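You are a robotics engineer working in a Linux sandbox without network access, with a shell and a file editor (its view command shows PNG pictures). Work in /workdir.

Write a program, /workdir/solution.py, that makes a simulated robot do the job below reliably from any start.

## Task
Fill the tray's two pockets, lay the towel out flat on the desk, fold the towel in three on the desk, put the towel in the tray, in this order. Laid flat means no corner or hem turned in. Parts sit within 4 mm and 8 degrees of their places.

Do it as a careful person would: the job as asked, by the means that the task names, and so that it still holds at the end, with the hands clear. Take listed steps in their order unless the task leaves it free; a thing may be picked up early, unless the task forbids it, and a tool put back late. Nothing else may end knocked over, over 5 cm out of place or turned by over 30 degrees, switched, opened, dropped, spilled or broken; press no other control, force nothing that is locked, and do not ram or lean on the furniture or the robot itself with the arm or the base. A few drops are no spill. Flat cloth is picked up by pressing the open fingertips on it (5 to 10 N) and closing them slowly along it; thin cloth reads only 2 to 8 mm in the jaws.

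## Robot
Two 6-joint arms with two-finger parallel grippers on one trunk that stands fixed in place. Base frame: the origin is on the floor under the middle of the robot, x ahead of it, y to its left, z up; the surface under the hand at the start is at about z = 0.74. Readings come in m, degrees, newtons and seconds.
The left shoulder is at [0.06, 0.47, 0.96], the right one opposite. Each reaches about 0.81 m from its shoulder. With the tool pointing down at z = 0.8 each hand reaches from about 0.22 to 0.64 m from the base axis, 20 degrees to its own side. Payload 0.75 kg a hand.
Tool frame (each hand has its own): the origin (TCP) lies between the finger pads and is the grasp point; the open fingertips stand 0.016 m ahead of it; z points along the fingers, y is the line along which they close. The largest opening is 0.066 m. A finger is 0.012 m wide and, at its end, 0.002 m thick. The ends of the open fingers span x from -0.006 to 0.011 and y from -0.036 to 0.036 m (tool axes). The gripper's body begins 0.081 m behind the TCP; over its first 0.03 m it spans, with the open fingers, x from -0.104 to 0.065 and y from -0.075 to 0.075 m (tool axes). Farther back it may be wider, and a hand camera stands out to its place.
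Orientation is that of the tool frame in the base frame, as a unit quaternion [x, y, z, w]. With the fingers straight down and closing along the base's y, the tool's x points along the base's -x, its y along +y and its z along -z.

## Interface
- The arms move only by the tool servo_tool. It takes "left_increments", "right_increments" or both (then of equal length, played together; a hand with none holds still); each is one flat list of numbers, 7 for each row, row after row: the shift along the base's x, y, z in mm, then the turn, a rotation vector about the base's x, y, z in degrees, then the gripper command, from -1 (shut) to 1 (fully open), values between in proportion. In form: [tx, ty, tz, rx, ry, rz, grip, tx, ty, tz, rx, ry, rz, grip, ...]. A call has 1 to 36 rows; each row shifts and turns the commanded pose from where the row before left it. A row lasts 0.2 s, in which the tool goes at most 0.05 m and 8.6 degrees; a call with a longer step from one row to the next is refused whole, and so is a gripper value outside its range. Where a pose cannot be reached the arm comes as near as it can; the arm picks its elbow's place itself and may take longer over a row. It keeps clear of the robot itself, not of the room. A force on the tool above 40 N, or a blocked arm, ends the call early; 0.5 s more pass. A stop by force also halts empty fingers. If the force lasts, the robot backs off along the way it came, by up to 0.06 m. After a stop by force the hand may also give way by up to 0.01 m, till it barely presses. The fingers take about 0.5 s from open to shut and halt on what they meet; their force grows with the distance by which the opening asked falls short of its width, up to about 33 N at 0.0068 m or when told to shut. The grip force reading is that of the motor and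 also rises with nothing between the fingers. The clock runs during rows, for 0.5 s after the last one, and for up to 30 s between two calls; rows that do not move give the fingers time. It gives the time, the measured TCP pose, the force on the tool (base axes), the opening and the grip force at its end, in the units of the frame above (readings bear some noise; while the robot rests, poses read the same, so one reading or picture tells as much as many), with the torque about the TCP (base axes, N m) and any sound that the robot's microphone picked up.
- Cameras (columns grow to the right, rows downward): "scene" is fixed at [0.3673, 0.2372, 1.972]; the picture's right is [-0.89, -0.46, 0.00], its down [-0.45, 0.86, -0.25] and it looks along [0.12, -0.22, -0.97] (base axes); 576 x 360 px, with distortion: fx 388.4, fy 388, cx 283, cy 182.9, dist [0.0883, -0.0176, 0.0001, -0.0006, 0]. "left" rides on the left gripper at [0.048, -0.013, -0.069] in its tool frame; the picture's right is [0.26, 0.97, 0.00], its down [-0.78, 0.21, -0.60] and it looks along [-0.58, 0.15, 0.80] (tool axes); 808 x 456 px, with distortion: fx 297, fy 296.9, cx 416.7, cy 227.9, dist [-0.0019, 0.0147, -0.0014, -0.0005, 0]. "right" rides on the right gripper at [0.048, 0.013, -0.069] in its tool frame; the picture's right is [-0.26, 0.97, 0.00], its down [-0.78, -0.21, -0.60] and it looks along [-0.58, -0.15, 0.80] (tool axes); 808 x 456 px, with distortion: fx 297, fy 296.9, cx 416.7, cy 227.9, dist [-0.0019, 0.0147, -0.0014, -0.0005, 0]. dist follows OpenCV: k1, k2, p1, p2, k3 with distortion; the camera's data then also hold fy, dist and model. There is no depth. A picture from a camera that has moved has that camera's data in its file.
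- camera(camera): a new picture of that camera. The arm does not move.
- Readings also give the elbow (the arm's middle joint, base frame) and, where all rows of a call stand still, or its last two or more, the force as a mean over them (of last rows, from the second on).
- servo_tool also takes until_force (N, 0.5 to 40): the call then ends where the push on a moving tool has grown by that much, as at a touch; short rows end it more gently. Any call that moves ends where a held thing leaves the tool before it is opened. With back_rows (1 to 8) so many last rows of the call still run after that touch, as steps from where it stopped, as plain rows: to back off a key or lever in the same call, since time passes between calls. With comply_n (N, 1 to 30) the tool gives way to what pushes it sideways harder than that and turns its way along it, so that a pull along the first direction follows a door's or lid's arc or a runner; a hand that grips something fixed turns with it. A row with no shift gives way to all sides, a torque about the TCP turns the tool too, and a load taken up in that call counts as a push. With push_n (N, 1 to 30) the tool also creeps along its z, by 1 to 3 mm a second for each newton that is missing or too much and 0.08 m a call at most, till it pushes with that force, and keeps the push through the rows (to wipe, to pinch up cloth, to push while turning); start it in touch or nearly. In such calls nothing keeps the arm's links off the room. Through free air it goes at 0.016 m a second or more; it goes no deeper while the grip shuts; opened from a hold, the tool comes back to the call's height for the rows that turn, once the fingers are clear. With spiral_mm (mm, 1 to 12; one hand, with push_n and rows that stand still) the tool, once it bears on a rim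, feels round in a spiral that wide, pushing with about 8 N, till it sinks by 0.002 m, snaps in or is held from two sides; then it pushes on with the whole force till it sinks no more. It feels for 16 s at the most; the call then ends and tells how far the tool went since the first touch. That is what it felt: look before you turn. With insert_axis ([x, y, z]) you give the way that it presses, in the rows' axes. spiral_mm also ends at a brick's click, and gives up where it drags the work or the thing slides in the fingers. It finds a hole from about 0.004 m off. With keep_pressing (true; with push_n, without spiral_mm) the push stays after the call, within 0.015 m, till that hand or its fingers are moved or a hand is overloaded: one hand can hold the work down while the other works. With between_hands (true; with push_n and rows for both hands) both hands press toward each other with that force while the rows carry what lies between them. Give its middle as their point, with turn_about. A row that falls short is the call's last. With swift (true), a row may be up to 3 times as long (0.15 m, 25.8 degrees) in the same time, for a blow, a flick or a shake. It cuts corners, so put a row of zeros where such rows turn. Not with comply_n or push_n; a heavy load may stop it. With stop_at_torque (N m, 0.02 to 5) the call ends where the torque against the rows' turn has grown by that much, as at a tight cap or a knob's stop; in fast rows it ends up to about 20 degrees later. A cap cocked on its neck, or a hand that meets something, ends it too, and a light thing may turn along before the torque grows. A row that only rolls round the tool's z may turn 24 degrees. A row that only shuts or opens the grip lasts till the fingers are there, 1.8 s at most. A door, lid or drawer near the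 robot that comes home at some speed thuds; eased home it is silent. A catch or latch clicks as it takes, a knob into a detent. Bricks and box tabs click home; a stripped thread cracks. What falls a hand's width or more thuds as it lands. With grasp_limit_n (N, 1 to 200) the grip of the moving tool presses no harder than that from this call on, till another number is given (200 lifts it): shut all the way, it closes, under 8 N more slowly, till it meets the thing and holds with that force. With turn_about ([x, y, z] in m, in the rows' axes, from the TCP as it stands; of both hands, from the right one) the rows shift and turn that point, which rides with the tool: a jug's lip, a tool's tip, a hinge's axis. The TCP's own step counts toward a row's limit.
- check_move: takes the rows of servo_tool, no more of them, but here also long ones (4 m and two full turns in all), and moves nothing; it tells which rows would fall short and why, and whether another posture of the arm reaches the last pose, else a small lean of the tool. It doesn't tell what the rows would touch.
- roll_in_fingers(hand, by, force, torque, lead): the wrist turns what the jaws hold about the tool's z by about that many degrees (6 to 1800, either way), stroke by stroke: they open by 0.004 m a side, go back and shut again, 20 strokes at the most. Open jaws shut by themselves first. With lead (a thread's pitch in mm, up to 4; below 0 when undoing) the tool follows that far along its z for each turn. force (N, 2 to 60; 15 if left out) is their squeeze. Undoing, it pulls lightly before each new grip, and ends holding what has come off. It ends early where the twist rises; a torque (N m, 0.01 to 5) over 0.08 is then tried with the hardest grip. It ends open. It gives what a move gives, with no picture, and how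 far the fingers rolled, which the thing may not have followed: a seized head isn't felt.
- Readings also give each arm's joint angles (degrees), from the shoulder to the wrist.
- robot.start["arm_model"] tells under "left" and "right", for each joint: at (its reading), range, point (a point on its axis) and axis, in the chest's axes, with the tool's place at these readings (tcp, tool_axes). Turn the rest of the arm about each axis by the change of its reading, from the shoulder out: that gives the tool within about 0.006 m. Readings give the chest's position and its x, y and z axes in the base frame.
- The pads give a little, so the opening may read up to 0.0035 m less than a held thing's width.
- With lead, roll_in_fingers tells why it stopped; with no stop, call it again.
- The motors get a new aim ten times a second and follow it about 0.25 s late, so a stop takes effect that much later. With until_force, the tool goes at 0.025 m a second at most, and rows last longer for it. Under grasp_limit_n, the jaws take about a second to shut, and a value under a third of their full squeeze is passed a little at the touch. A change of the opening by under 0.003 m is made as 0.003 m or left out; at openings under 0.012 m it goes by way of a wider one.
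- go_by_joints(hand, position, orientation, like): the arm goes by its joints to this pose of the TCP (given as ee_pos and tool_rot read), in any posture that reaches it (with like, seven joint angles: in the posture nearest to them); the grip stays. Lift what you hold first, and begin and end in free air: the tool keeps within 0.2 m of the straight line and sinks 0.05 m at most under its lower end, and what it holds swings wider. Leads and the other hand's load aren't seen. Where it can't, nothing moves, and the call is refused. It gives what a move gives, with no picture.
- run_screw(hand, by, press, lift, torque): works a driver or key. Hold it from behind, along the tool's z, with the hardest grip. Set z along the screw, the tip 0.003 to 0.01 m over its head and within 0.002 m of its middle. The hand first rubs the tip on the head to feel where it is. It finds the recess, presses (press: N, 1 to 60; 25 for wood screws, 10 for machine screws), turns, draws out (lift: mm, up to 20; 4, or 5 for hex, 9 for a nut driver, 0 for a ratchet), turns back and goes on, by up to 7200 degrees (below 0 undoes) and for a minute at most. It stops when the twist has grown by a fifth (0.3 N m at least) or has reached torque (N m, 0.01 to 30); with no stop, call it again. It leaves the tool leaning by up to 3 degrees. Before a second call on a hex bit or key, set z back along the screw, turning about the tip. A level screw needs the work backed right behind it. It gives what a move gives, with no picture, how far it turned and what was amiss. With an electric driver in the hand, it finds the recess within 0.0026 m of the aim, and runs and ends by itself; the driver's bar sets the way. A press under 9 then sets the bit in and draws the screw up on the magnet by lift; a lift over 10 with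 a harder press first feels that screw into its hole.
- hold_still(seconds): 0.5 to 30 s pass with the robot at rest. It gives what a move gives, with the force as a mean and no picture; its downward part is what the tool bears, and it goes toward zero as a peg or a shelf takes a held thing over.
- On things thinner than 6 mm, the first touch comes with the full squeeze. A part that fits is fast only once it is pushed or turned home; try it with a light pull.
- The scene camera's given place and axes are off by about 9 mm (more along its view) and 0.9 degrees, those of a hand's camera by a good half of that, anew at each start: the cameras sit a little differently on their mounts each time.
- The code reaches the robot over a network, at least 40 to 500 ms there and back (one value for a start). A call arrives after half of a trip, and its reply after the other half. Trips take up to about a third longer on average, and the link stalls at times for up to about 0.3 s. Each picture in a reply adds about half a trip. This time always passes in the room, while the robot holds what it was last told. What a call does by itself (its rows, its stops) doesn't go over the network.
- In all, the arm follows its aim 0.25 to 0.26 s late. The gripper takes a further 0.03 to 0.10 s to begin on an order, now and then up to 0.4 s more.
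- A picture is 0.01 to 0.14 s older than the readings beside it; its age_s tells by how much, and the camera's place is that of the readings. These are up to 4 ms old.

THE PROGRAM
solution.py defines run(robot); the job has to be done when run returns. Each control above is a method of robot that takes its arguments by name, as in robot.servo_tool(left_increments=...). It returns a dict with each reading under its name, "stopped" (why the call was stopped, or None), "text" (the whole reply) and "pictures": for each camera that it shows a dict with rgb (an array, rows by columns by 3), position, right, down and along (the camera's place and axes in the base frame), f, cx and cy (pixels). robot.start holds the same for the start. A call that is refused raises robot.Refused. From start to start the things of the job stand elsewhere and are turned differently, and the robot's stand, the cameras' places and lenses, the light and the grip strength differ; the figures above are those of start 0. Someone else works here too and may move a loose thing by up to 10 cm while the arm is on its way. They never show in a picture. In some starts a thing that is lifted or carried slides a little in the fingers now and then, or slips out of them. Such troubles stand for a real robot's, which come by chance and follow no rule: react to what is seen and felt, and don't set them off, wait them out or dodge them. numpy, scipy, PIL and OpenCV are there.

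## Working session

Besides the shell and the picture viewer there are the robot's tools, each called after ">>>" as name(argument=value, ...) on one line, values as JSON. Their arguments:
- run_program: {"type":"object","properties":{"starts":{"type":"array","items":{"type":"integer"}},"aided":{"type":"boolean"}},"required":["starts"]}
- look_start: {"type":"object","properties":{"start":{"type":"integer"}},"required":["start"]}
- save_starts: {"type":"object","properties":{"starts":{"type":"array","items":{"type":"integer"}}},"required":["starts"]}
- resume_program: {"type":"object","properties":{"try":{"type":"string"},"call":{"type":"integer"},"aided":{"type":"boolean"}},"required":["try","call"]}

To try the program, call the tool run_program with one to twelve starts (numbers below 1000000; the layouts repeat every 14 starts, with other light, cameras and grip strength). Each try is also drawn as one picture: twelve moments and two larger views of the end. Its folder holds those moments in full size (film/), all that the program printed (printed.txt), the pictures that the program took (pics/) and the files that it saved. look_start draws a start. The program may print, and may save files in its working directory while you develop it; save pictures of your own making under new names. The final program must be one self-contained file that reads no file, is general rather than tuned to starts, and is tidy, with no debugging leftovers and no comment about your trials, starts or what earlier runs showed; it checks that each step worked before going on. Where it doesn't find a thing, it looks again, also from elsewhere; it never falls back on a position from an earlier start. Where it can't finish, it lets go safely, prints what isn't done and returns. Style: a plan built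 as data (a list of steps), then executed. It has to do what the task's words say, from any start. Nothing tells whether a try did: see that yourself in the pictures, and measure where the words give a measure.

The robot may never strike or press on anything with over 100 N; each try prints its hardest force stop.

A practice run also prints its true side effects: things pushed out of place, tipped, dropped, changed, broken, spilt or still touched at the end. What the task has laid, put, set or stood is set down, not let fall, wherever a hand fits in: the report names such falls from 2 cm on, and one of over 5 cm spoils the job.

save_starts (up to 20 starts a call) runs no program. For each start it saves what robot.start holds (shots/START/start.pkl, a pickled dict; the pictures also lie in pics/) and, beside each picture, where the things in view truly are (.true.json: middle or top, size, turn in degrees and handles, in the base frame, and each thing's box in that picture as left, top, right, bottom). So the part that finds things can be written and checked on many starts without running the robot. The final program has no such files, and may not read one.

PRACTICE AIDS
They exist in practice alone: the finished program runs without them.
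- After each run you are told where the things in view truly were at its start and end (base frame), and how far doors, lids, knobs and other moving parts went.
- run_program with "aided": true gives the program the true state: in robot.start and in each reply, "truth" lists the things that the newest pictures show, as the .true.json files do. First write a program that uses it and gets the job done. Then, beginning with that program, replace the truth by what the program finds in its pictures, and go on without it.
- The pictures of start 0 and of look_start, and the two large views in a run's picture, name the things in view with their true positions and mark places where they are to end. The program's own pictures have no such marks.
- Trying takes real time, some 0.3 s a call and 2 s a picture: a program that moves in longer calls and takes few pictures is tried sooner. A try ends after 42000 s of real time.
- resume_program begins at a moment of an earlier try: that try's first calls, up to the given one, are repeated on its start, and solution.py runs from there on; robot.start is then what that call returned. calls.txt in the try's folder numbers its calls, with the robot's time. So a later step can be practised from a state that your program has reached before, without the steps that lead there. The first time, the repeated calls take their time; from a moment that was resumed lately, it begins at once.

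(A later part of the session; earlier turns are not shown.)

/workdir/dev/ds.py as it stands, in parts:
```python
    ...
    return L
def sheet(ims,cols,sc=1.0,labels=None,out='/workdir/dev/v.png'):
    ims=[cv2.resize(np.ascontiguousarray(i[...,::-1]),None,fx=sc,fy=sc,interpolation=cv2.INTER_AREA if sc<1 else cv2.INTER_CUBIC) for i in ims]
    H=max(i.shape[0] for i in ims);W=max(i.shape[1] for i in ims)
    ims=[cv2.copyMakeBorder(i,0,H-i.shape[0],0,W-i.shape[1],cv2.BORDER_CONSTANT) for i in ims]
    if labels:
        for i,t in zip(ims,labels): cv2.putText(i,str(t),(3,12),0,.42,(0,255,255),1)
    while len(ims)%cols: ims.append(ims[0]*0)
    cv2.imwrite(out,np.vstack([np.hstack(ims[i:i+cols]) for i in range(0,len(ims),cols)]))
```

```bash
cd /workdir && for s in 36 37; do echo == $s; sed -n '/> take_corner/,$p' runs/014_start$s/log.txt | cut -c1-260; done
```

```text
== 36
 166.8 #100 > take_corner 
 171.5 #104  outline ['left', 'right', 'scene'] area 0.33 c [0.467 0.358] L [146. 137.] W [254. 181.] stray 36 guess 2 flat False corners (347,407 a87 b18) (457,262 a143 b6) (467,491 a56 b27) (594,271 a66 b17)
 171.5 #104      TOWEL open 0.33 top 0.801 [[0.379, 0.374, 0.743], [0.361, 0.32, 0.744], [0.596, 0.259, 0.743], [0.465, 0.484, 0.743]]
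 176.0 #106  outline ['left', 'right', 'scene', 'left'] area 0.33 c [0.467 0.357] L [148. 115.] W [254. 206.] stray 41 guess 2 flat False corners (346,405 a90 b16) (480,249 a150 b4) (467,491 a55 b28) (593,270 a74 b10)
 176.0 #106      TOWEL open 0.33 top 0.801 [[0.379, 0.374, 0.743], [0.361, 0.32, 0.744], [0.596, 0.259, 0.743], [0.465, 0.484, 0.743]]
 179.2 #107  pressed left [  0.577   0.281   0.752 -33.661   0.      0.   ] miss [-1.5  2.9  3.2] F [-3.5, 3.3, 8.8]
 183.2 #108  shut True left w 4.3
 183.2 #108 > take_tail 
 199.7 #114  outline ['right', 'scene'] area 0.61 c [0.428 0.25 ] L [138.  80.] W [552. 534.] stray 66 guess 26 flat False corners (501,514 a76 b25) (255,40 a85 b5) (627,457 a45 b31) (322,-3 a133 b2)
 199.7 #114      TOWEL open 0.31 top 0.978 [[0.321, -0.014, 0.745], [0.427, 0.024, 0.743], [0.533, 0.213, 0.962], [0.44, 0.176, 0.76]]
 202.7 #116  outline ['right', 'scene', 'right'] area 0.59 c [0.436 0.246] L [92. 83.] W [564. 552.] stray 66 guess 2 flat False corners (551,514 a85 b19) (257,46 a98 b8) (631,469 a88 b13) (323,-3 a120 b1)
 202.7 #116      TOWEL open 0.31 top 0.978 [[0.321, -0.014, 0.745], [0.427, 0.024, 0.743], [0.533, 0.213, 0.962], [0.44, 0.176, 0.76]]
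 206.6 #117  pressed right [ 0.313  0.029  0.752 95.454 -0.     0.   ] miss [ 0.3 -2.2  4.5] F [-2.3, -6.0, 8.2]
 216.0 #118  shut True right w 4.6
 216.0 #118 > take_neighbour 
 223.4 #121  after stretch 0.460 TOWEL open 0.16 top 1.051 [[0.257, -0.326, 1.04], [0.295, -0.144, 0.907], [0.291, 0.142, 1.041], [0.255, 0.037, 0.88]] {'left': ([0.273, 0.174, 1.044], 0.0046), 'right': ([0.275, -0.287, 1.042], 0.0048)}
 232.3 #127  outline ['right', 'scene'] area 0.38 c [0.54  0.078] L [ 45. 119.] W [472. 411.] stray 84 guess 3 flat False corners (570,320 a45 b25) (494,-83 a168 b8) (613,334 a18 b73) (600,-138 a68 b11)
 232.3 #127      TOWEL open 0.33 top 0.82 [[0.59, -0.146, 0.755], [0.49, -0.092, 0.744], [0.58, 0.22, 0.813], [0.438, 0.082, 0.75]]
 232.3 #127 Could not take a neighbouring corner: the towel offers no hold where one is needed.
 232.3 #127 > free_hands 
 234.2 #128  > lay_aside  left
 253.3 #134 > take_corner 
 257.0 #138  outline ['left', 'right', 'scene'] area 0.42 c [0.47  0.232] L [ 5. 43.] W [484. 474.] stray 113 guess 3 flat False corners (620,450 a22 b54) (292,108 a26 b90) (624,447 a31 b26) (317,73 a77 b0)
 257.0 #138      TOWEL open 0.44 top 0.77 [[0.317, 0.063, 0.743], [0.437, 0.175, 0.743], [0.618, 0.445, 0.761], [0.553, 0.33, 0.743]]
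 263.4 #140  outline ['left', 'right', 'scene', 'left'] area 0.43 c [0.471 0.235] L [ 2. 44.] W [491. 482.] stray 117 guess 3 flat False corners (620,461 a34 b18) (292,108 a26 b90) (621,460 a36 b15) (319,73 a82 b3)
 263.4 #140      TOWEL open 0.44 top 0.77 [[0.317, 0.063, 0.743], [0.437, 0.175, 0.743], [0.618, 0.445, 0.761], [0.553, 0.33, 0.743]]
 266.6 #141  pressed left [ 0.606  0.447  0.752 45.294  0.     0.   ] miss [-4.2 -0.   0.9] F [-13.1, 0.7, 8.8]
 273.4 #144  shut False left w 30.0
 278.6 #148  outline ['left', 'right', 'scene'] area 0.43 c [0.469 0.235] L [ 0. 42.] W [484. 477.] stray 0 guess 3 flat False corners (613,459 a39 b9) (292,106 a22 b118) (613,459 a39 b9) (319,74 a87 b2)
 278.6 #148      TOWEL open 0.44 top 0.769 [[0.317, 0.063, 0.743], [0.437, 0.176, 0.743], [0.609, 0.453, 0.759], [0.553, 0.33, 0.743]]
 285.2 #150  outline ['left', 'right', 'scene', 'left'] area 0.43 c [0.47  0.236] L [  2. 124.] W [430. 477.] stray 75 guess 3 flat False corners (606,467 a35 b14) (292,107 a22 b118) (607,467 a36 b13) (414,83 a137 b1)
 285.2 #150      TOWEL open 0.44 top 0.769 [[0.317, 0.063, 0.743], [0.437, 0.176, 0.743], [0.609, 0.453, 0.759], [0.553, 0.33, 0.743]]
 288.5 #151  pressed left [ 0.595  0.451  0.752 52.655  0.     0.   ] miss [-0.3  1.1  0.6] F [-0.9, 1.3, 6.1]
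 297.6 #152  shut True left w 2.9
 297.6 #152 > take_tail 
 318.7 #159  outline ['right', 'scene'] area 0.77 c [0.447 0.246] L [147. 113.] W [517. 539.] stray 69 guess 26 flat False corners (511,513 a68 b30) (253,40 a55 b24) (643,450 a39 b68) (363,16 a150 b1)
 318.7 #159      TOWEL open 0.41 top 0.983 [[0.28, 0.007, 0.746], [0.403, 0.091, 0.743], [0.52, 0.223, 0.974], [0.531, 0.181, 0.743]]
 321.7 #161  outline ['right', 'scene', 'right'] area 0.88 c [0.452 0.254] L [163. 115.] W [526. 546.] stray 62 guess 2 flat False corners (509,513 a103 b11) (245,36 a70 b18) (658,446 a98 b3) (358,14 a147 b1)
 321.7 #161      TOWEL open 0.41 top 0.983 [[0.28, 0.007, 0.746], [0.403, 0.091, 0.743], [0.52, 0.223, 0.974], [0.531, 0.181, 0.743]]
 325.7 #162  pressed right [ 0.277  0.046  0.752 40.305  0.     0.   ] miss [ 1.1 -1.   4.9] F [-1.8, -7.1, 10.5]
 330.3 #163  shut True right w 7.7
 330.3 #163 > take_neighbour 
 336.9 #166  after stretch 0.446 TOWEL open 0.14 top 1.062 [[0.269, -0.299, 1.026], [0.282, -0.161, 0.918], [0.28, 0.151, 1.053], [0.251, 0.035, 0.853]] {'left': ([0.275, 0.168, 1.043], 0.0024), 'right': ([0.275, -0.278, 1.042], 0.0077)}
 345.4 #172  outline ['right', 'scene'] area 0.48 c [0.528 0.047] L [28. 47.] W [547. 523.] stray 123 guess 3 flat False corners (596,322 a16 b23) (511,-194 a49 b37) (619,339 a10 b80) (557,-205 a73 b7)
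 345.4 #172      TOWEL open 0.43 top 0.83 [[0.554, -0.215, 0.743], [0.513, -0.091, 0.743], [0.563, 0.221, 0.825], [0.392, 0.073, 0.749]]
 348.6 #174  outline ['right', 'scene', 'right'] area 0.50 c [0.534 0.053] L [ 2. 47.] W [581. 579.] stray 176 guess 2 flat False corners (649,369 a52 b2) (511,-193 a51 b35) (650,368 a47 b2) (556,-206 a71 b9)
 348.6 #174      TOWEL open 0.43 top 0.83 [[0.554, -0.215, 0.743], [0.513, -0.091, 0.743], [0.563, 0.221, 0.824], [0.392, 0.073, 0.749]]
 351.7 #175  pressed right [ 0.416  0.091  0.753 50.646 20.353 16.934] miss [-0.5  1.2  4.7] F [-6.4, -10.9, 8.8]
 355.0 #176  shut True right w 3.8
 355.0 #176 > spread 
 363.2 #178  STOPPED stopped in row 5 (left hand): the force on the tool changed by as much as was asked; the commanded pose now lies on the row's line, as far along as the tool got
 364.1 #180  after stretch 0.223 TOWEL open 0.11 top 1.193 [[0.256, -0.034, 0.764], [0.19, 0.137, 0.861], [0.246, 0.098, 1.189], [0.245, -0.118, 1.17]] {'left': ([0.247, 0.113, 1.177], 0.0024), 'right': ([0.244, -0.11, 1.178], 0.0022)}
 364.1 #180  > lay_away  0.223
 370.1 #182 > flatten 
 372.5 #186  outline ['left', 'right', 'scene'] area 0.76 c [0.498 0.047] L [308. 364.] W [237. 272.] stray 34 guess 2 flat False corners (406,221 a90 b4) (291,-26 a89 b5) (704,145 a24 b123) (650,-85 a93 b3)
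 372.5 #186      TOWEL open 0.76 top 0.773 [[0.287, -0.034, 0.743], [0.406, 0.214, 0.744], [0.685, 0.155, 0.743], [0.615, -0.096, 0.75]]
 376.5 #189  outline ['left', 'right', 'scene', 'left', 'right'] area 0.77 c [0.501 0.046] L [306. 368.] W [235. 274.] stray 35 guess 2 flat False corners (407,221 a91 b2) (291,-28 a88 b4) (703,146 a26 b109) (655,-84 a92 b2)
 376.5 #189      TOWEL open 0.76 top 0.773 [[0.287, -0.034, 0.743], [0.406, 0.214, 0.744], [0.685, 0.155, 0.743], [0.615, -0.096, 0.75]]
 380.2 #190  pressed left [   0.406    0.198    0.753 -117.02    -0.997  -12.962] miss [-2.1  0.8  3.7] F [-3.2, 3.3, 12.1]
 380.2 #190  pressed right [ 0.307 -0.012  0.753 67.851  9.155  9.229] miss [-4.2 -5.1  4.2] F [-9.8, -19.2, 21.4]
 383.8 #191  shut True left w 4.3 right w 4.1
 399.0 #198  outline ['left', 'right', 'scene'] area 1.00 c [0.475 0.011] L [402. 411.] W [275. 269.] stray 8 guess 18 flat False corners (276,140 a104 b3) (265,-129 a106 b0) (677,150 a87 b6) (676,-126 a92 b2)
 399.0 #198      TOWEL open 0.99 top 0.758 [[0.27, -0.138, 0.743], [0.275, 0.132, 0.743], [0.679, 0.141, 0.743], [0.677, -0.138, 0.743]]
 402.0 #202  outline ['left', 'right', 'scene'] area 1.00 c [0.475 0.012] L [401. 406.] W [276. 266.] stray 9 guess 2 flat False corners (275,141 a106 b4) (271,-125 a91 b6) (677,151 a87 b7) (676,-125 a91 b2)
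 402.0 #202      TOWEL open 0.99 top 0.758 [[0.27, -0.138, 0.743], [0.275, 0.132, 0.743], [0.679, 0.141, 0.743], [0.677, -0.138, 0.743]]
 406.1 #205  outline ['left', 'right', 'scene', 'left', 'right'] area 1.00 c [0.475 0.011] L [399. 404.] W [276. 271.] stray 10 guess 2 flat False corners (277,142 a106 b3) (273,-129 a90 b7) (677,151 a87 b7) (676,-125 a94 b1)
 406.1 #205      TOWEL open 0.99 top 0.758 [[0.27, -0.138, 0.743], [0.275, 0.132, 0.743], [0.679, 0.141, 0.743], [0.677, -0.138, 0.743]]
 409.7 #206  pressed left [   0.282    0.119    0.753 -104.353    1.869  -12.865] miss [-0.5  1.2  3.5] F [-0.5, 6.4, 13.5]
 409.7 #206  pressed right [ 0.281 -0.108  0.753 93.101  4.344 12.253] miss [-4.6 -3.8  5.3] F [-9.5, -18.5, 30.3]
 410.7 #207  STOPPED stopped in row 2 (right hand): the force on the tool passed its limit at 53 N (the readings are from after the stop); the commanded pose is now the measured one
 414.5 #209  shut False left w 30.0 right w 30.0
 417.1 #213  outline ['left', 'right', 'scene'] area 0.98 c [0.465 0.013] L [409. 383.] W [273. 266.] stray 10 guess 2 flat False corners (256,142 a95 b2) (278,-123 a91 b10) (665,146 a90 b4) (661,-127 a92 b2)
 417.1 #213      TOWEL open 0.97 top 0.765 [[0.277, -0.136, 0.744], [0.255, 0.133, 0.743], [0.667, 0.137, 0.743], [0.662, -0.14, 0.743]]
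 417.1 #213 Could not lay the towel flat: the towel offers no hold where one is needed.
 417.1 #213 > free_hands 
 420.7 #215 > take_corner 
 422.1 #219  outline ['left', 'right', 'scene'] area 0.98 c [0.465 0.013] L [406. 382.] W [275. 268.] stray 11 guess 2 flat False corners (258,142 a95 b2) (279,-125 a92 b9) (664,147 a90 b4) (661,-128 a92 b3)
 422.1 #219      TOWEL open 0.97 top 0.765 [[0.277, -0.136, 0.744], [0.255, 0.133, 0.743], [0.667, 0.137, 0.743], [0.662, -0.14, 0.743]]
 426.3 #221  outline ['left', 'right', 'scene', 'left'] area 0.98 c [0.465 0.013] L [407. 382.] W [275. 267.] stray 11 guess 2 flat False corners (257,141 a94 b2) (279,-125 a92 b9) (664,147 a91 b4) (660,-128 a92 b3)
 426.3 #221      TOWEL open 0.97 top 0.765 [[0.277, -0.136, 0.744], [0.255, 0.133, 0.743], [0.667, 0.137, 0.743], [0.662, -0.14, 0.743]]
 429.6 #222  pressed left [  0.279   0.121   0.752 -42.455   0.      0.   ] miss [-2.5  0.8  3. ] F [-3.8, 5.5, 13.5]
 433.7 #223  shut True left w 4.6
 433.7 #223 > take_tail 
 450.3 #229  outline ['right', 'scene'] area 0.52 c [0.517 0.133] L [144. 136.] W [419. 376.] stray 41 guess 2 flat False corners (568,355 a80 b4) (398,19 a150 b6) (663,246 a114 b3) (442,-110 a41 b23)
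 450.3 #229      TOWEL open 0.32 top 0.965 [[0.533, 0.172, 0.748], [0.48, 0.231, 0.964], [0.415, 0.138, 0.743], [0.424, -0.119, 0.752]]
 453.4 #231  outline ['right', 'scene', 'right'] area 0.61 c [0.536 0.179] L [67.  9.] W [597. 617.] stray 103 guess 2 flat False corners (652,467 a75 b11) (428,-108 a47 b11) (704,424 a95 b9) (437,-110 a43 b16)
 453.4 #231      TOWEL open 0.32 top 0.965 [[0.533, 0.172, 0.748], [0.48, 0.231, 0.964], [0.415, 0.138, 0.743], [0.424, -0.119, 0.752]]
 456.5 #232  pressed right [ 0.441 -0.082  0.752 67.704  0.     0.   ] miss [-4.2 -4.2  2.6] F [-8.6, -10.6, 11.5]
 461.0 #233  shut True right w 2.6
 461.0 #233 > take_neighbour 
 467.0 #236  after stretch 0.456 TOWEL open 0.23 top 1.06 [[0.299, 0.123, 0.856], [0.256, 0.293, 1.034], [0.269, -0.053, 0.84], [0.263, -0.202, 1.043]] {'left': ([0.277, 0.284, 1.04], 0.0043), 'right': ([0.278, -0.172, 1.042], 0.0026)}
 471.5 #238 Traceback (most recent call last):
  File "solution.py", line 1933, in run
    try: _run(Recorder(robot))
         ~~~~^^^^^^^^^^^^^^^^^
  File "solution.py", line 1801, in run
    step.action(rig, *step.arguments)
    ~~~~~~~~~~~^^^^^^^^^^^^^^^^^^^^^^
  File "solution.py", line 1854, in g
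    try: r = f(*a, **k)
             ~^^^^^^^^^
  File "solution.py", line 1603, in take_neighbour
    drop(rig, [taker])
    ~~~~^^^^^^^^^^^^^^
  File "solution.py", line 1533, in drop
    rig.go({hand: [Leg(jaw=0.045, rows=2), moved(rig.arms[hand].pose, *(-0.002 * rig.arms[hand].pose[4:]), 0.07)] for hand in hands})
    ~~~~~~^^^^^^^^^^^^^^^^^^^^^^^^^^^^^^^^^^^^^^^^^^^^^^^^^^^^^^^^^^^^^^^^^^^^^^^^^^^^^^^^^^^^^^^^^^^^^^^^^^^^^^^^^^^^^^^^^^^^^^^^^^^
  File "solution.py", line 1942, in go
    _go(rig, ways, *a, **k)
    ~~~^^^^^^^^^^^^^^^^^^^^
  File "solution.py", line 958, in go
    self.play({hand: path[first:first + CALL_ROWS] for hand, path in paths.items()}, touching, options)
    ~~~~~~~~~^^^^^^^^^^^^^^^^^^^^^^^^^^^^^^^^^^^^^^^^^^^^^^^^^^^^^^^^^^^^^^^^^^^^^^^^^^^^^^^^^^^^^^^^^^
  File "solution.py", line 964, in play
    reading = self.robot.servo_tool(**rows, **options)
  File "solution.py", line 1834, in servo_tool
    def servo_tool(s, **kw): return s.call('servo_tool', kw)
                                    ~~~~~~^^^^^^^^^^^^^^^^^^
  File "solution.py", line 1823, in call
    if D.t > D.limit: raise RuntimeError('time limit')
                      ^^^^^^^^^^^^^^^^^^^^^^^^^^^^^^^^
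RuntimeError: time limit

== 37
 156.0 #97 > take_corner 
 161.0 #101  outline ['left', 'right', 'scene'] area 0.30 c [0.544 0.272] L [164. 205.] W [246. 101.] stray 27 guess 2 flat False corners (439,326 a113 b14) (454,227 a143 b2) (590,389 a25 b102) (643,149 a53 b19)
 161.0 #101      TOWEL open 0.3 top 0.81 [[0.529, 0.35, 0.743], [0.438, 0.253, 0.743], [0.641, 0.15, 0.743], [0.583, 0.395, 0.754]]
 165.2 #103  outline ['left', 'right', 'scene', 'left'] area 0.29 c [0.543 0.273] L [164. 203.] W [244. 100.] stray 28 guess 2 flat False corners (439,326 a113 b14) (454,227 a143 b2) (590,389 a24 b107) (643,151 a32 b59)
 165.2 #103      TOWEL open 0.3 top 0.81 [[0.529, 0.35, 0.743], [0.438, 0.253, 0.743], [0.641, 0.15, 0.743], [0.583, 0.395, 0.754]]
 168.3 #104  pressed left [  0.624   0.168   0.753 -46.499  12.391 -13.056] miss [0.9 4.6 4.8] F [-11.7, 6.7, 9.0]
 172.8 #105  shut True left w 3.5
 172.8 #105 > take_tail 
 188.6 #111  outline ['right', 'scene'] area 0.42 c [0.416 0.216] L [ 45. 104.] W [401. 376.] stray 61 guess 32 flat False corners (480,422 a37 b57) (285,102 a107 b5) (521,403 a49 b40) (364,35 a104 b1)
 188.6 #111      TOWEL open 0.27 top 0.986 [[0.359, 0.035, 0.745], [0.442, 0.079, 0.743], [0.532, 0.227, 0.953], [0.465, 0.224, 0.761]]
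 191.5 #113  outline ['right', 'scene', 'right'] area 0.60 c [0.442 0.27 ] L [121. 104.] W [480. 470.] stray 51 guess 3 flat False corners (521,508 a90 b2) (285,102 a105 b5) (621,439 a90 b3) (364,35 a102 b2)
 191.5 #113      TOWEL open 0.27 top 0.986 [[0.359, 0.035, 0.745], [0.442, 0.079, 0.743], [0.532, 0.227, 0.953], [0.465, 0.224, 0.761]]
 194.5 #114  pressed right [ 0.358  0.063  0.753 89.852  0.021  8.   ] miss [ 2.6 -0.2  6.3] F [-6.2, -10.9, 9.5]
 203.9 #115  shut True right w 4.6
 203.9 #115 > take_neighbour 
 211.5 #117  STOPPED stopped in row 17 (left hand): the force on the tool changed by as much as was asked; the commanded pose now lies on the row's line, as far along as the tool got
 212.3 #119  after stretch 0.413 TOWEL open 0.17 top 1.062 [[0.263, -0.274, 1.054], [0.301, -0.115, 0.889], [0.297, 0.134, 1.033], [0.26, 0.08, 0.869]] {'left': ([0.282, 0.152, 1.047], 0.0032), 'right': ([0.28, -0.261, 1.044], 0.0046)}
 220.6 #125  outline ['right', 'scene'] area 0.45 c [0.55  0.058] L [57. 47.] W [506. 473.] stray 123 guess 8 flat False corners (582,296 a80 b22) (526,-174 a39 b44) (639,290 a3 b719) (557,-209 a80 b3)
 220.6 #125      TOWEL open 0.33 top 0.824 [[0.546, -0.2, 0.752], [0.483, -0.085, 0.745], [0.57, 0.199, 0.801], [0.425, 0.109, 0.744]]
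 220.6 #125 Could not take a neighbouring corner: the towel offers no hold where one is needed.
 220.6 #125 > free_hands 
 222.3 #126  > lay_aside  left
 241.2 #132 > take_corner 
 244.9 #136  outline ['left', 'right', 'scene'] area 0.46 c [0.468 0.248] L [33. 72.] W [443. 445.] stray 81 guess 2 flat False corners (609,453 a18 b92) (317,118 a86 b12) (639,442 a26 b48) (380,83 a123 b5)
 244.9 #136      TOWEL open 0.47 top 0.779 [[0.379, 0.084, 0.748], [0.464, 0.17, 0.743], [0.636, 0.443, 0.752], [0.503, 0.312, 0.743]]
 250.6 #138  outline ['left', 'right', 'scene', 'left'] area 0.46 c [0.468 0.249] L [30. 72.] W [445. 448.] stray 81 guess 2 flat False corners (611,455 a16 b119) (317,118 a86 b12) (640,444 a26 b50) (380,83 a123 b5)
 250.6 #138      TOWEL open 0.47 top 0.779 [[0.379, 0.084, 0.748], [0.464, 0.17, 0.743], [0.636, 0.443, 0.752], [0.503, 0.312, 0.743]]
 253.7 #139  pressed left [ 0.621  0.437  0.752 25.297  0.     0.   ] miss [-6.2  0.   2.9] F [-7.8, 0.9, 10.3]
 257.6 #140  shut True left w 3.5
 257.6 #140 > take_tail 
 274.4 #146  outline ['right', 'scene'] area 0.50 c [0.417 0.193] L [146. 116.] W [395. 433.] stray 37 guess 13 flat False corners (489,425 a31 b64) (257,60 a106 b5) (577,308 a79 b2) (347,-13 a82 b12)
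 274.4 #146      TOWEL open 0.31 top 0.976 [[0.342, -0.011, 0.747], [0.382, 0.059, 0.75], [0.527, 0.225, 0.961], [0.5, 0.22, 0.743]]
 277.5 #148  outline ['right', 'scene', 'right'] area 0.68 c [0.439 0.236] L [122. 115.] W [511. 497.] stray 59 guess 8 flat False corners (527,477 a98 b4) (257,60 a100 b5) (629,411 a97 b5) (345,-13 a97 b4)
 277.5 #148      TOWEL open 0.31 top 0.976 [[0.342, -0.011, 0.747], [0.382, 0.059, 0.75], [0.528, 0.225, 0.961], [0.5, 0.22, 0.743]]
 280.5 #149  pressed right [ 0.33   0.025  0.752 88.287  0.     0.   ] miss [-0.6  1.6  8.8] F [-4.4, -9.1, 13.2]
 284.4 #150  shut True right w 5.9
 284.4 #150 > take_neighbour 
 290.5 #152  STOPPED stopped in row 10 (left hand): the force on the tool changed by as much as was asked; the commanded pose now lies on the row's line, as far along as the tool got
 291.4 #154  after stretch 0.373 TOWEL open 0.23 top 1.053 [[0.262, -0.271, 1.022], [0.306, -0.218, 0.992], [0.28, 0.112, 1.04], [0.26, 0.082, 0.82]] {'left': ([0.273, 0.131, 1.043], 0.003), 'right': ([0.269, -0.242, 1.04], 0.0059)}
 299.6 #160  outline ['right', 'scene'] area 0.50 c [0.524 0.018] L [293.  25.] W [510. 357.] stray 44 guess 12 flat False corners (386,100 a92 b5) (541,-222 a70 b8) (624,272 a5 b305) (562,-235 a55 b21)
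 299.6 #160      TOWEL open 0.45 top 0.824 [[0.554, -0.23, 0.745], [0.613, -0.152, 0.743], [0.564, 0.176, 0.816], [0.376, 0.098, 0.743]]
 302.6 #162  outline ['right', 'scene', 'right'] area 0.50 c [0.525 0.015] L [310.  98.] W [420. 374.] stray 58 guess 2 flat False corners (382,93 a92 b3) (560,-235 a58 b18) (642,261 a6 b7) (619,-158 a135 b1)
 302.6 #162      TOWEL open 0.45 top 0.824 [[0.554, -0.23, 0.745], [0.613, -0.152, 0.743], [0.565, 0.176, 0.817], [0.376, 0.098, 0.743]]
 305.6 #163  pressed right [ 0.4    0.095  0.753 36.254 25.536 12.526] miss [2.  3.  8.6] F [-8.3, -14.3, 11.6]
 308.7 #164  shut True right w 5.9
 308.7 #164 > spread 
 315.6 #166  STOPPED stopped in row 1 (left hand): the force on the tool changed by as much as was asked; the commanded pose now lies on the row's line, as far along as the tool got
 316.5 #168  after stretch 0.186 TOWEL open 0.12 top 1.187 [[0.286, -0.086, 0.787], [0.234, 0.163, 0.846], [0.245, 0.076, 1.176], [0.241, -0.101, 1.173]] {'left': ([0.248, 0.094, 1.179], 0.0027), 'right': ([0.243, -0.091, 1.184], 0.0038)}
 316.5 #168  > lay_away  0.186
 322.1 #170 > flatten 
 324.2 #174  outline ['left', 'right', 'scene'] area 0.80 c [0.53  0.024] L [312. 375.] W [232. 278.] stray 36 guess 2 flat False corners (402,191 a86 b5) (339,-80 a90 b4) (710,142 a48 b37) (713,-90 a85 b7)
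 324.2 #174      TOWEL open 0.77 top 0.777 [[0.336, -0.076, 0.747], [0.4, 0.194, 0.743], [0.69, 0.156, 0.743], [0.706, -0.088, 0.754]]
 327.7 #177  outline ['left', 'right', 'scene', 'left', 'right'] area 0.80 c [0.532 0.024] L [311. 372.] W [231. 280.] stray 36 guess 2 flat False corners (403,191 a87 b4) (341,-81 a90 b3) (710,142 a50 b33) (713,-90 a86 b7)
 327.7 #177      TOWEL open 0.77 top 0.777 [[0.336, -0.076, 0.747], [0.4, 0.194, 0.743], [0.69, 0.156, 0.743], [0.706, -0.088, 0.754]]
 331.3 #178  pressed left [   0.408    0.169    0.753 -102.609    2.26   -12.802] miss [-1.3 -2.   6.7] F [-10.3, 9.5, 22.0]
 331.3 #178  pressed right [ 0.355 -0.063  0.753 77.501  7.479 10.633] miss [ 0.2 -2.9  6.6] F [-9.7, -17.3, 21.9]
 334.9 #179  shut True left w 5.9 right w 4.1
 349.6 #186  outline ['left', 'right', 'scene'] area 1.02 c [0.476 0.004] L [404. 414.] W [277. 268.] stray 9 guess 2 flat False corners (278,134 a107 b3) (264,-134 a89 b4) (682,144 a92 b3) (678,-133 a92 b4)
 349.6 #186      TOWEL open 1.0 top 0.76 [[0.263, -0.131, 0.745], [0.282, 0.138, 0.743], [0.68, 0.146, 0.743], [0.673, -0.131, 0.751]]
 353.4 #189  outline ['left', 'right', 'scene', 'left', 'right'] area 1.02 c [0.477 0.004] L [396. 411.] W [279. 272.] stray 13 guess 2 flat False corners (285,136 a109 b4) (267,-135 a87 b6) (682,144 a92 b2) (678,-135 a90 b4)
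 353.4 #189      TOWEL open 1.0 top 0.76 [[0.263, -0.131, 0.745], [0.282, 0.138, 0.743], [0.68, 0.146, 0.743], [0.673, -0.131, 0.751]]
 356.9 #190  pressed left [   0.289    0.113    0.753 -106.361    1.417  -12.923] miss [-3.   6.4  6.7] F [-7.9, 16.6, 31.4]
 356.9 #190  pressed right [ 0.277 -0.115  0.753 89.611  5.081 11.966] miss [ 1.1 -4.2  6.5] F [-7.9, -18.1, 29.8]
 357.8 #191  STOPPED stopped in row 2 (right hand): the force on the tool passed its limit at 44 N (the readings are from after the stop); the commanded pose is now the measured one
 361.2 #193  shut False left w 30.5 right w 30.0
 363.6 #197  outline ['left', 'right', 'scene'] area 1.01 c [0.464 0.004] L [407. 397.] W [277. 270.] stray 8 guess 2 flat False corners (261,139 a98 b2) (263,-131 a96 b2) (668,139 a91 b3) (659,-137 a91 b5)
 363.6 #197      TOWEL open 0.99 top 0.756 [[0.261, -0.128, 0.744], [0.258, 0.141, 0.743], [0.666, 0.141, 0.743], [0.655, -0.135, 0.751]]
 367.4 #200  outline ['left', 'right', 'scene', 'left', 'right'] area 1.01 c [0.465 0.005] L [408. 395.] W [277. 270.] stray 9 guess 2 flat False corners (261,139 a100 b2) (264,-131 a92 b5) (669,139 a94 b2) (659,-138 a91 b5)
 367.4 #200      TOWEL open 0.99 top 0.756 [[0.261, -0.128, 0.744], [0.258, 0.141, 0.743], [0.666, 0.141, 0.743], [0.655, -0.135, 0.751]]
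 370.9 #201  pressed left [  0.269   0.118   0.753 -92.343   4.505 -12.194] miss [-1.7  4.7  7.4] F [-6.4, 13.9, 26.1]
 370.9 #201  pressed right [ 0.272 -0.109  0.753 94.601  4.021 12.362] miss [-0.7 -3.6  6.6] F [-4.0, -10.9, 22.5]
 372.1 #202  STOPPED stopped in row 3 (right hand): the force on the tool passed its limit at 47 N (the readings are from after the stop); the commanded pose is now the measured one
 375.3 #204  shut False left w 30.0 right w 30.0
 377.8 #208  outline ['left', 'right', 'scene'] area 1.00 c [0.453 0.004] L [395. 400.] W [275. 268.] stray 9 guess 2 flat False corners (254,137 a96 b2) (252,-131 a97 b2) (649,144 a91 b4) (652,-131 a91 b5)
 377.8 #208      TOWEL open 0.98 top 0.76 [[0.25, -0.128, 0.745], [0.252, 0.139, 0.743], [0.647, 0.147, 0.743], [0.648, -0.13, 0.751]]
 377.8 #208 Could not lay the towel flat: the towel offers no hold where one is needed.
 377.8 #208 > free_hands 
 381.2 #210 > take_corner 
 382.5 #214  outline ['left', 'right', 'scene'] area 1.00 c [0.453 0.004] L [395. 401.] W [275. 268.] stray 9 guess 2 flat False corners (254,137 a96 b2) (252,-131 a97 b2) (649,144 a92 b3) (652,-131 a91 b5)
 382.5 #214      TOWEL open 0.98 top 0.76 [[0.25, -0.128, 0.745], [0.252, 0.139, 0.743], [0.647, 0.147, 0.743], [0.648, -0.13, 0.751]]
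 387.0 #216  outline ['left', 'right', 'scene', 'left'] area 1.00 c [0.453 0.004] L [397. 400.] W [275. 267.] stray 11 guess 2 flat False corners (253,136 a96 b2) (252,-131 a104 b2) (650,144 a91 b3) (652,-131 a92 b5)
 387.0 #216      TOWEL open 0.98 top 0.76 [[0.25, -0.128, 0.745], [0.252, 0.139, 0.743], [0.647, 0.147, 0.743], [0.648, -0.13, 0.751]]
 390.1 #217  pressed left [   0.268   -0.113    0.753 -115.14    -5.948  -12.674] miss [ 1.9 -4.4  7.2] F [-1.1, 1.8, 7.0]
 399.0 #218  shut True left w 3.8
 399.0 #218 > take_tail 
 415.2 #224  outline ['right', 'scene'] area 0.43 c [0.419 0.173] L [ 29. 134.] W [393. 459.] stray 90 guess 3 flat False corners (492,420 a26 b61) (348,-17 a93 b3) (519,409 a21 b82) (478,18 a101 b0)
 415.2 #224      TOWEL open 0.32 top 0.971 [[0.517, 0.231, 0.957], [0.383, 0.136, 0.787], [0.345, -0.015, 0.743], [0.343, 0.012, 0.759]]
 417.9 #226  outline ['right', 'scene', 'right'] area 0.50 c [0.432 0.201] L [ 73. 138.] W [433. 529.] stray 95 guess 3 flat False corners (533,479 a85 b5) (348,-17 a93 b4) (593,437 a83 b6) (482,19 a102 b1)
 417.9 #226      TOWEL open 0.32 top 0.971 [[0.517, 0.231, 0.957], [0.384, 0.135, 0.787], [0.345, -0.015, 0.743], [0.343, 0.012, 0.759]]
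 420.8 #227  pressed right [ 0.364  0.009  0.752 61.309  0.     0.   ] miss [-1.   1.2  7. ] F [-5.9, -9.5, 10.3]
 429.0 #228  shut True right w 4.9
 429.0 #228 > take_neighbour 
 434.8 #230  STOPPED stopped in row 9 (left hand): the force on the tool changed by as much as was asked; the commanded pose now lies on the row's line, as far along as the tool got
 435.7 #232  after stretch 0.366 TOWEL open 0.27 top 1.05 [[0.282, 0.226, 1.031], [0.205, 0.056, 0.938], [0.258, -0.147, 1.049], [0.266, -0.127, 1.041]] {'left': ([0.275, 0.237, 1.042], 0.0038), 'right': ([0.271, -0.129, 1.042], 0.0046)}
 435.7 #232 Could not take a neighbouring corner: the hands do not hold opposite corners.
 435.7 #232 > free_hands 
 437.3 #233  > lay_aside  right
 452.4 #239 > take_corner 
 456.1 #243  outline ['left', 'right', 'scene'] area 0.45 c [ 0.551 -0.062] L [343. 349.] W [134. 117.] stray 35 guess 2 flat False corners (447,99 a115 b3) (386,-1 a127 b7) (701,-132 a125 b13) (633,-247 a98 b4)
 456.1 #243      TOWEL open 0.46 top 0.784 [[0.379, 0.063, 0.743], [0.382, 0.004, 0.743], [0.631, -0.236, 0.782], [0.614, -0.173, 0.748]]
 461.0 #245  outline ['left', 'right', 'scene', 'left'] area 0.47 c [ 0.552 -0.06 ] L [356. 351.] W [134. 119.] stray 37 guess 2 flat False corners (443,104 a113 b3) (384,0 a121 b1) (707,-135 a126 b8) (634,-247 a99 b4)
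 461.0 #245      TOWEL open 0.46 top 0.784 [[0.379, 0.063, 0.743], [0.382, 0.004, 0.743], [0.631, -0.236, 0.782], [0.614, -0.173, 0.748]]
 463.8 #246  pressed left [ 0.414  0.063  0.752 -4.179  0.     0.   ] miss [0.5 2.7 6.8] F [-3.4, 4.1, 8.3]
 468.3 #247  shut True left w 3.2
 468.3 #247 > take_tail 
 472.0 #248 Traceback (most recent call last):
  File "solution.py", line 1933, in run
    try: _run(Recorder(robot))
         ~~~~^^^^^^^^^^^^^^^^^
  File "solution.py", line 1801, in run
    step.action(rig, *step.arguments)
    ~~~~~~~~~~~^^^^^^^^^^^^^^^^^^^^^^
  File "solution.py", line 1854, in g
    try: r = f(*a, **k)
             ~^^^^^^^^^
  File "solution.py", line 1585, in take_tail
    trail(rig, 'left', 0.66)
    ~~~~~^^^^^^^^^^^^^^^^^^^
  File "solution.py", line 1521, in trail
    draw(rig, {hand: [lifted, vec(*(0.3 * start[:2] + 0.7 * top[:2]), 1.32), top + vec(0, 0, 0.04)]}, least=0, rest=5)
    ~~~~^^^^^^^^^^^^^^^^^^^^^^^^^^^^^^^^^^^^^^^^^^^^^^^^^^^^^^^^^^^^^^^^^^^^^^^^^^^^^^^^^^^^^^^^^^^^^^^^^^^^^^^^^^^^^^
  File "solution.py", line 1485, in draw
    rig.go({hand: way + [Leg(rows=rest)] * bool(rest) for hand, way in ways.items()}, step=step + 0.001)
    ~~~~~~^^^^^^^^^^^^^^^^^^^^^^^^^^^^^^^^^^^^^^^^^^^^^^^^^^^^^^^^^^^^^^^^^^^^^^^^^^^^^^^^^^^^^^^^^^^^^^
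  File "solution.py", line 1942, in go
    _go(rig, ways, *a, **k)
    ~~~^^^^^^^^^^^^^^^^^^^^
  File "solution.py", line 958, in go
    self.play({hand: path[first:first + CALL_ROWS] for hand, path in paths.items()}, touching, options)
    ~~~~~~~~~^^^^^^^^^^^^^^^^^^^^^^^^^^^^^^^^^^^^^^^^^^^^^^^^^^^^^^^^^^^^^^^^^^^^^^^^^^^^^^^^^^^^^^^^^^
  File "solution.py", line 964, in play
    reading = self.robot.servo_tool(**rows, **options)
  File "solution.py", line 1834, in servo_tool
    def servo_tool(s, **kw): return s.call('servo_tool', kw)
                                    ~~~~~~^^^^^^^^^^^^^^^^^^
  File "solution.py", line 1823, in call
    if D.t > D.limit: raise RuntimeError('time limit')
                      ^^^^^^^^^^^^^^^^^^^^^^^^^^^^^^^^
RuntimeError: time limit
```

```bash
cd /workdir && cat > dev/om.py <<'E'
# om.py run_dir [cols] [first] [last]: montage of top-down pictures
import sys,glob,cv2,numpy as np,os
d=sys.argv[1]; cols=int(sys.argv[2]) if len(sys.argv)>2 else 5
fs=sorted(glob.glob(d+'/o*.png'))
if len(sys.argv)>3: fs=[f for f in fs if int(sys.argv[3])<=int(os.path.basename(f)[1:4])<=int(sys.argv[4])]
ims=[]
for f in fs:
    im=cv2.imread(f)[:350,110:520]; im=im[::-1,::-1].copy()   # robot's view: far is up, left is left
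    cv2.putText(im,os.path.basename(f)[1:-4],(3,14),0,0.5,(0,255,255),1); ims.append(im)
while len(ims)%cols: ims.append(ims[0]*0)
cv2.imwrite('/workdir/dev/v.png',np.vstack([np.hstack(ims[i:i+cols]) for i in range(0,len(ims),cols)]))
E
python3 dev/om.py runs/014_start36 5
```

```text
(no output)
```

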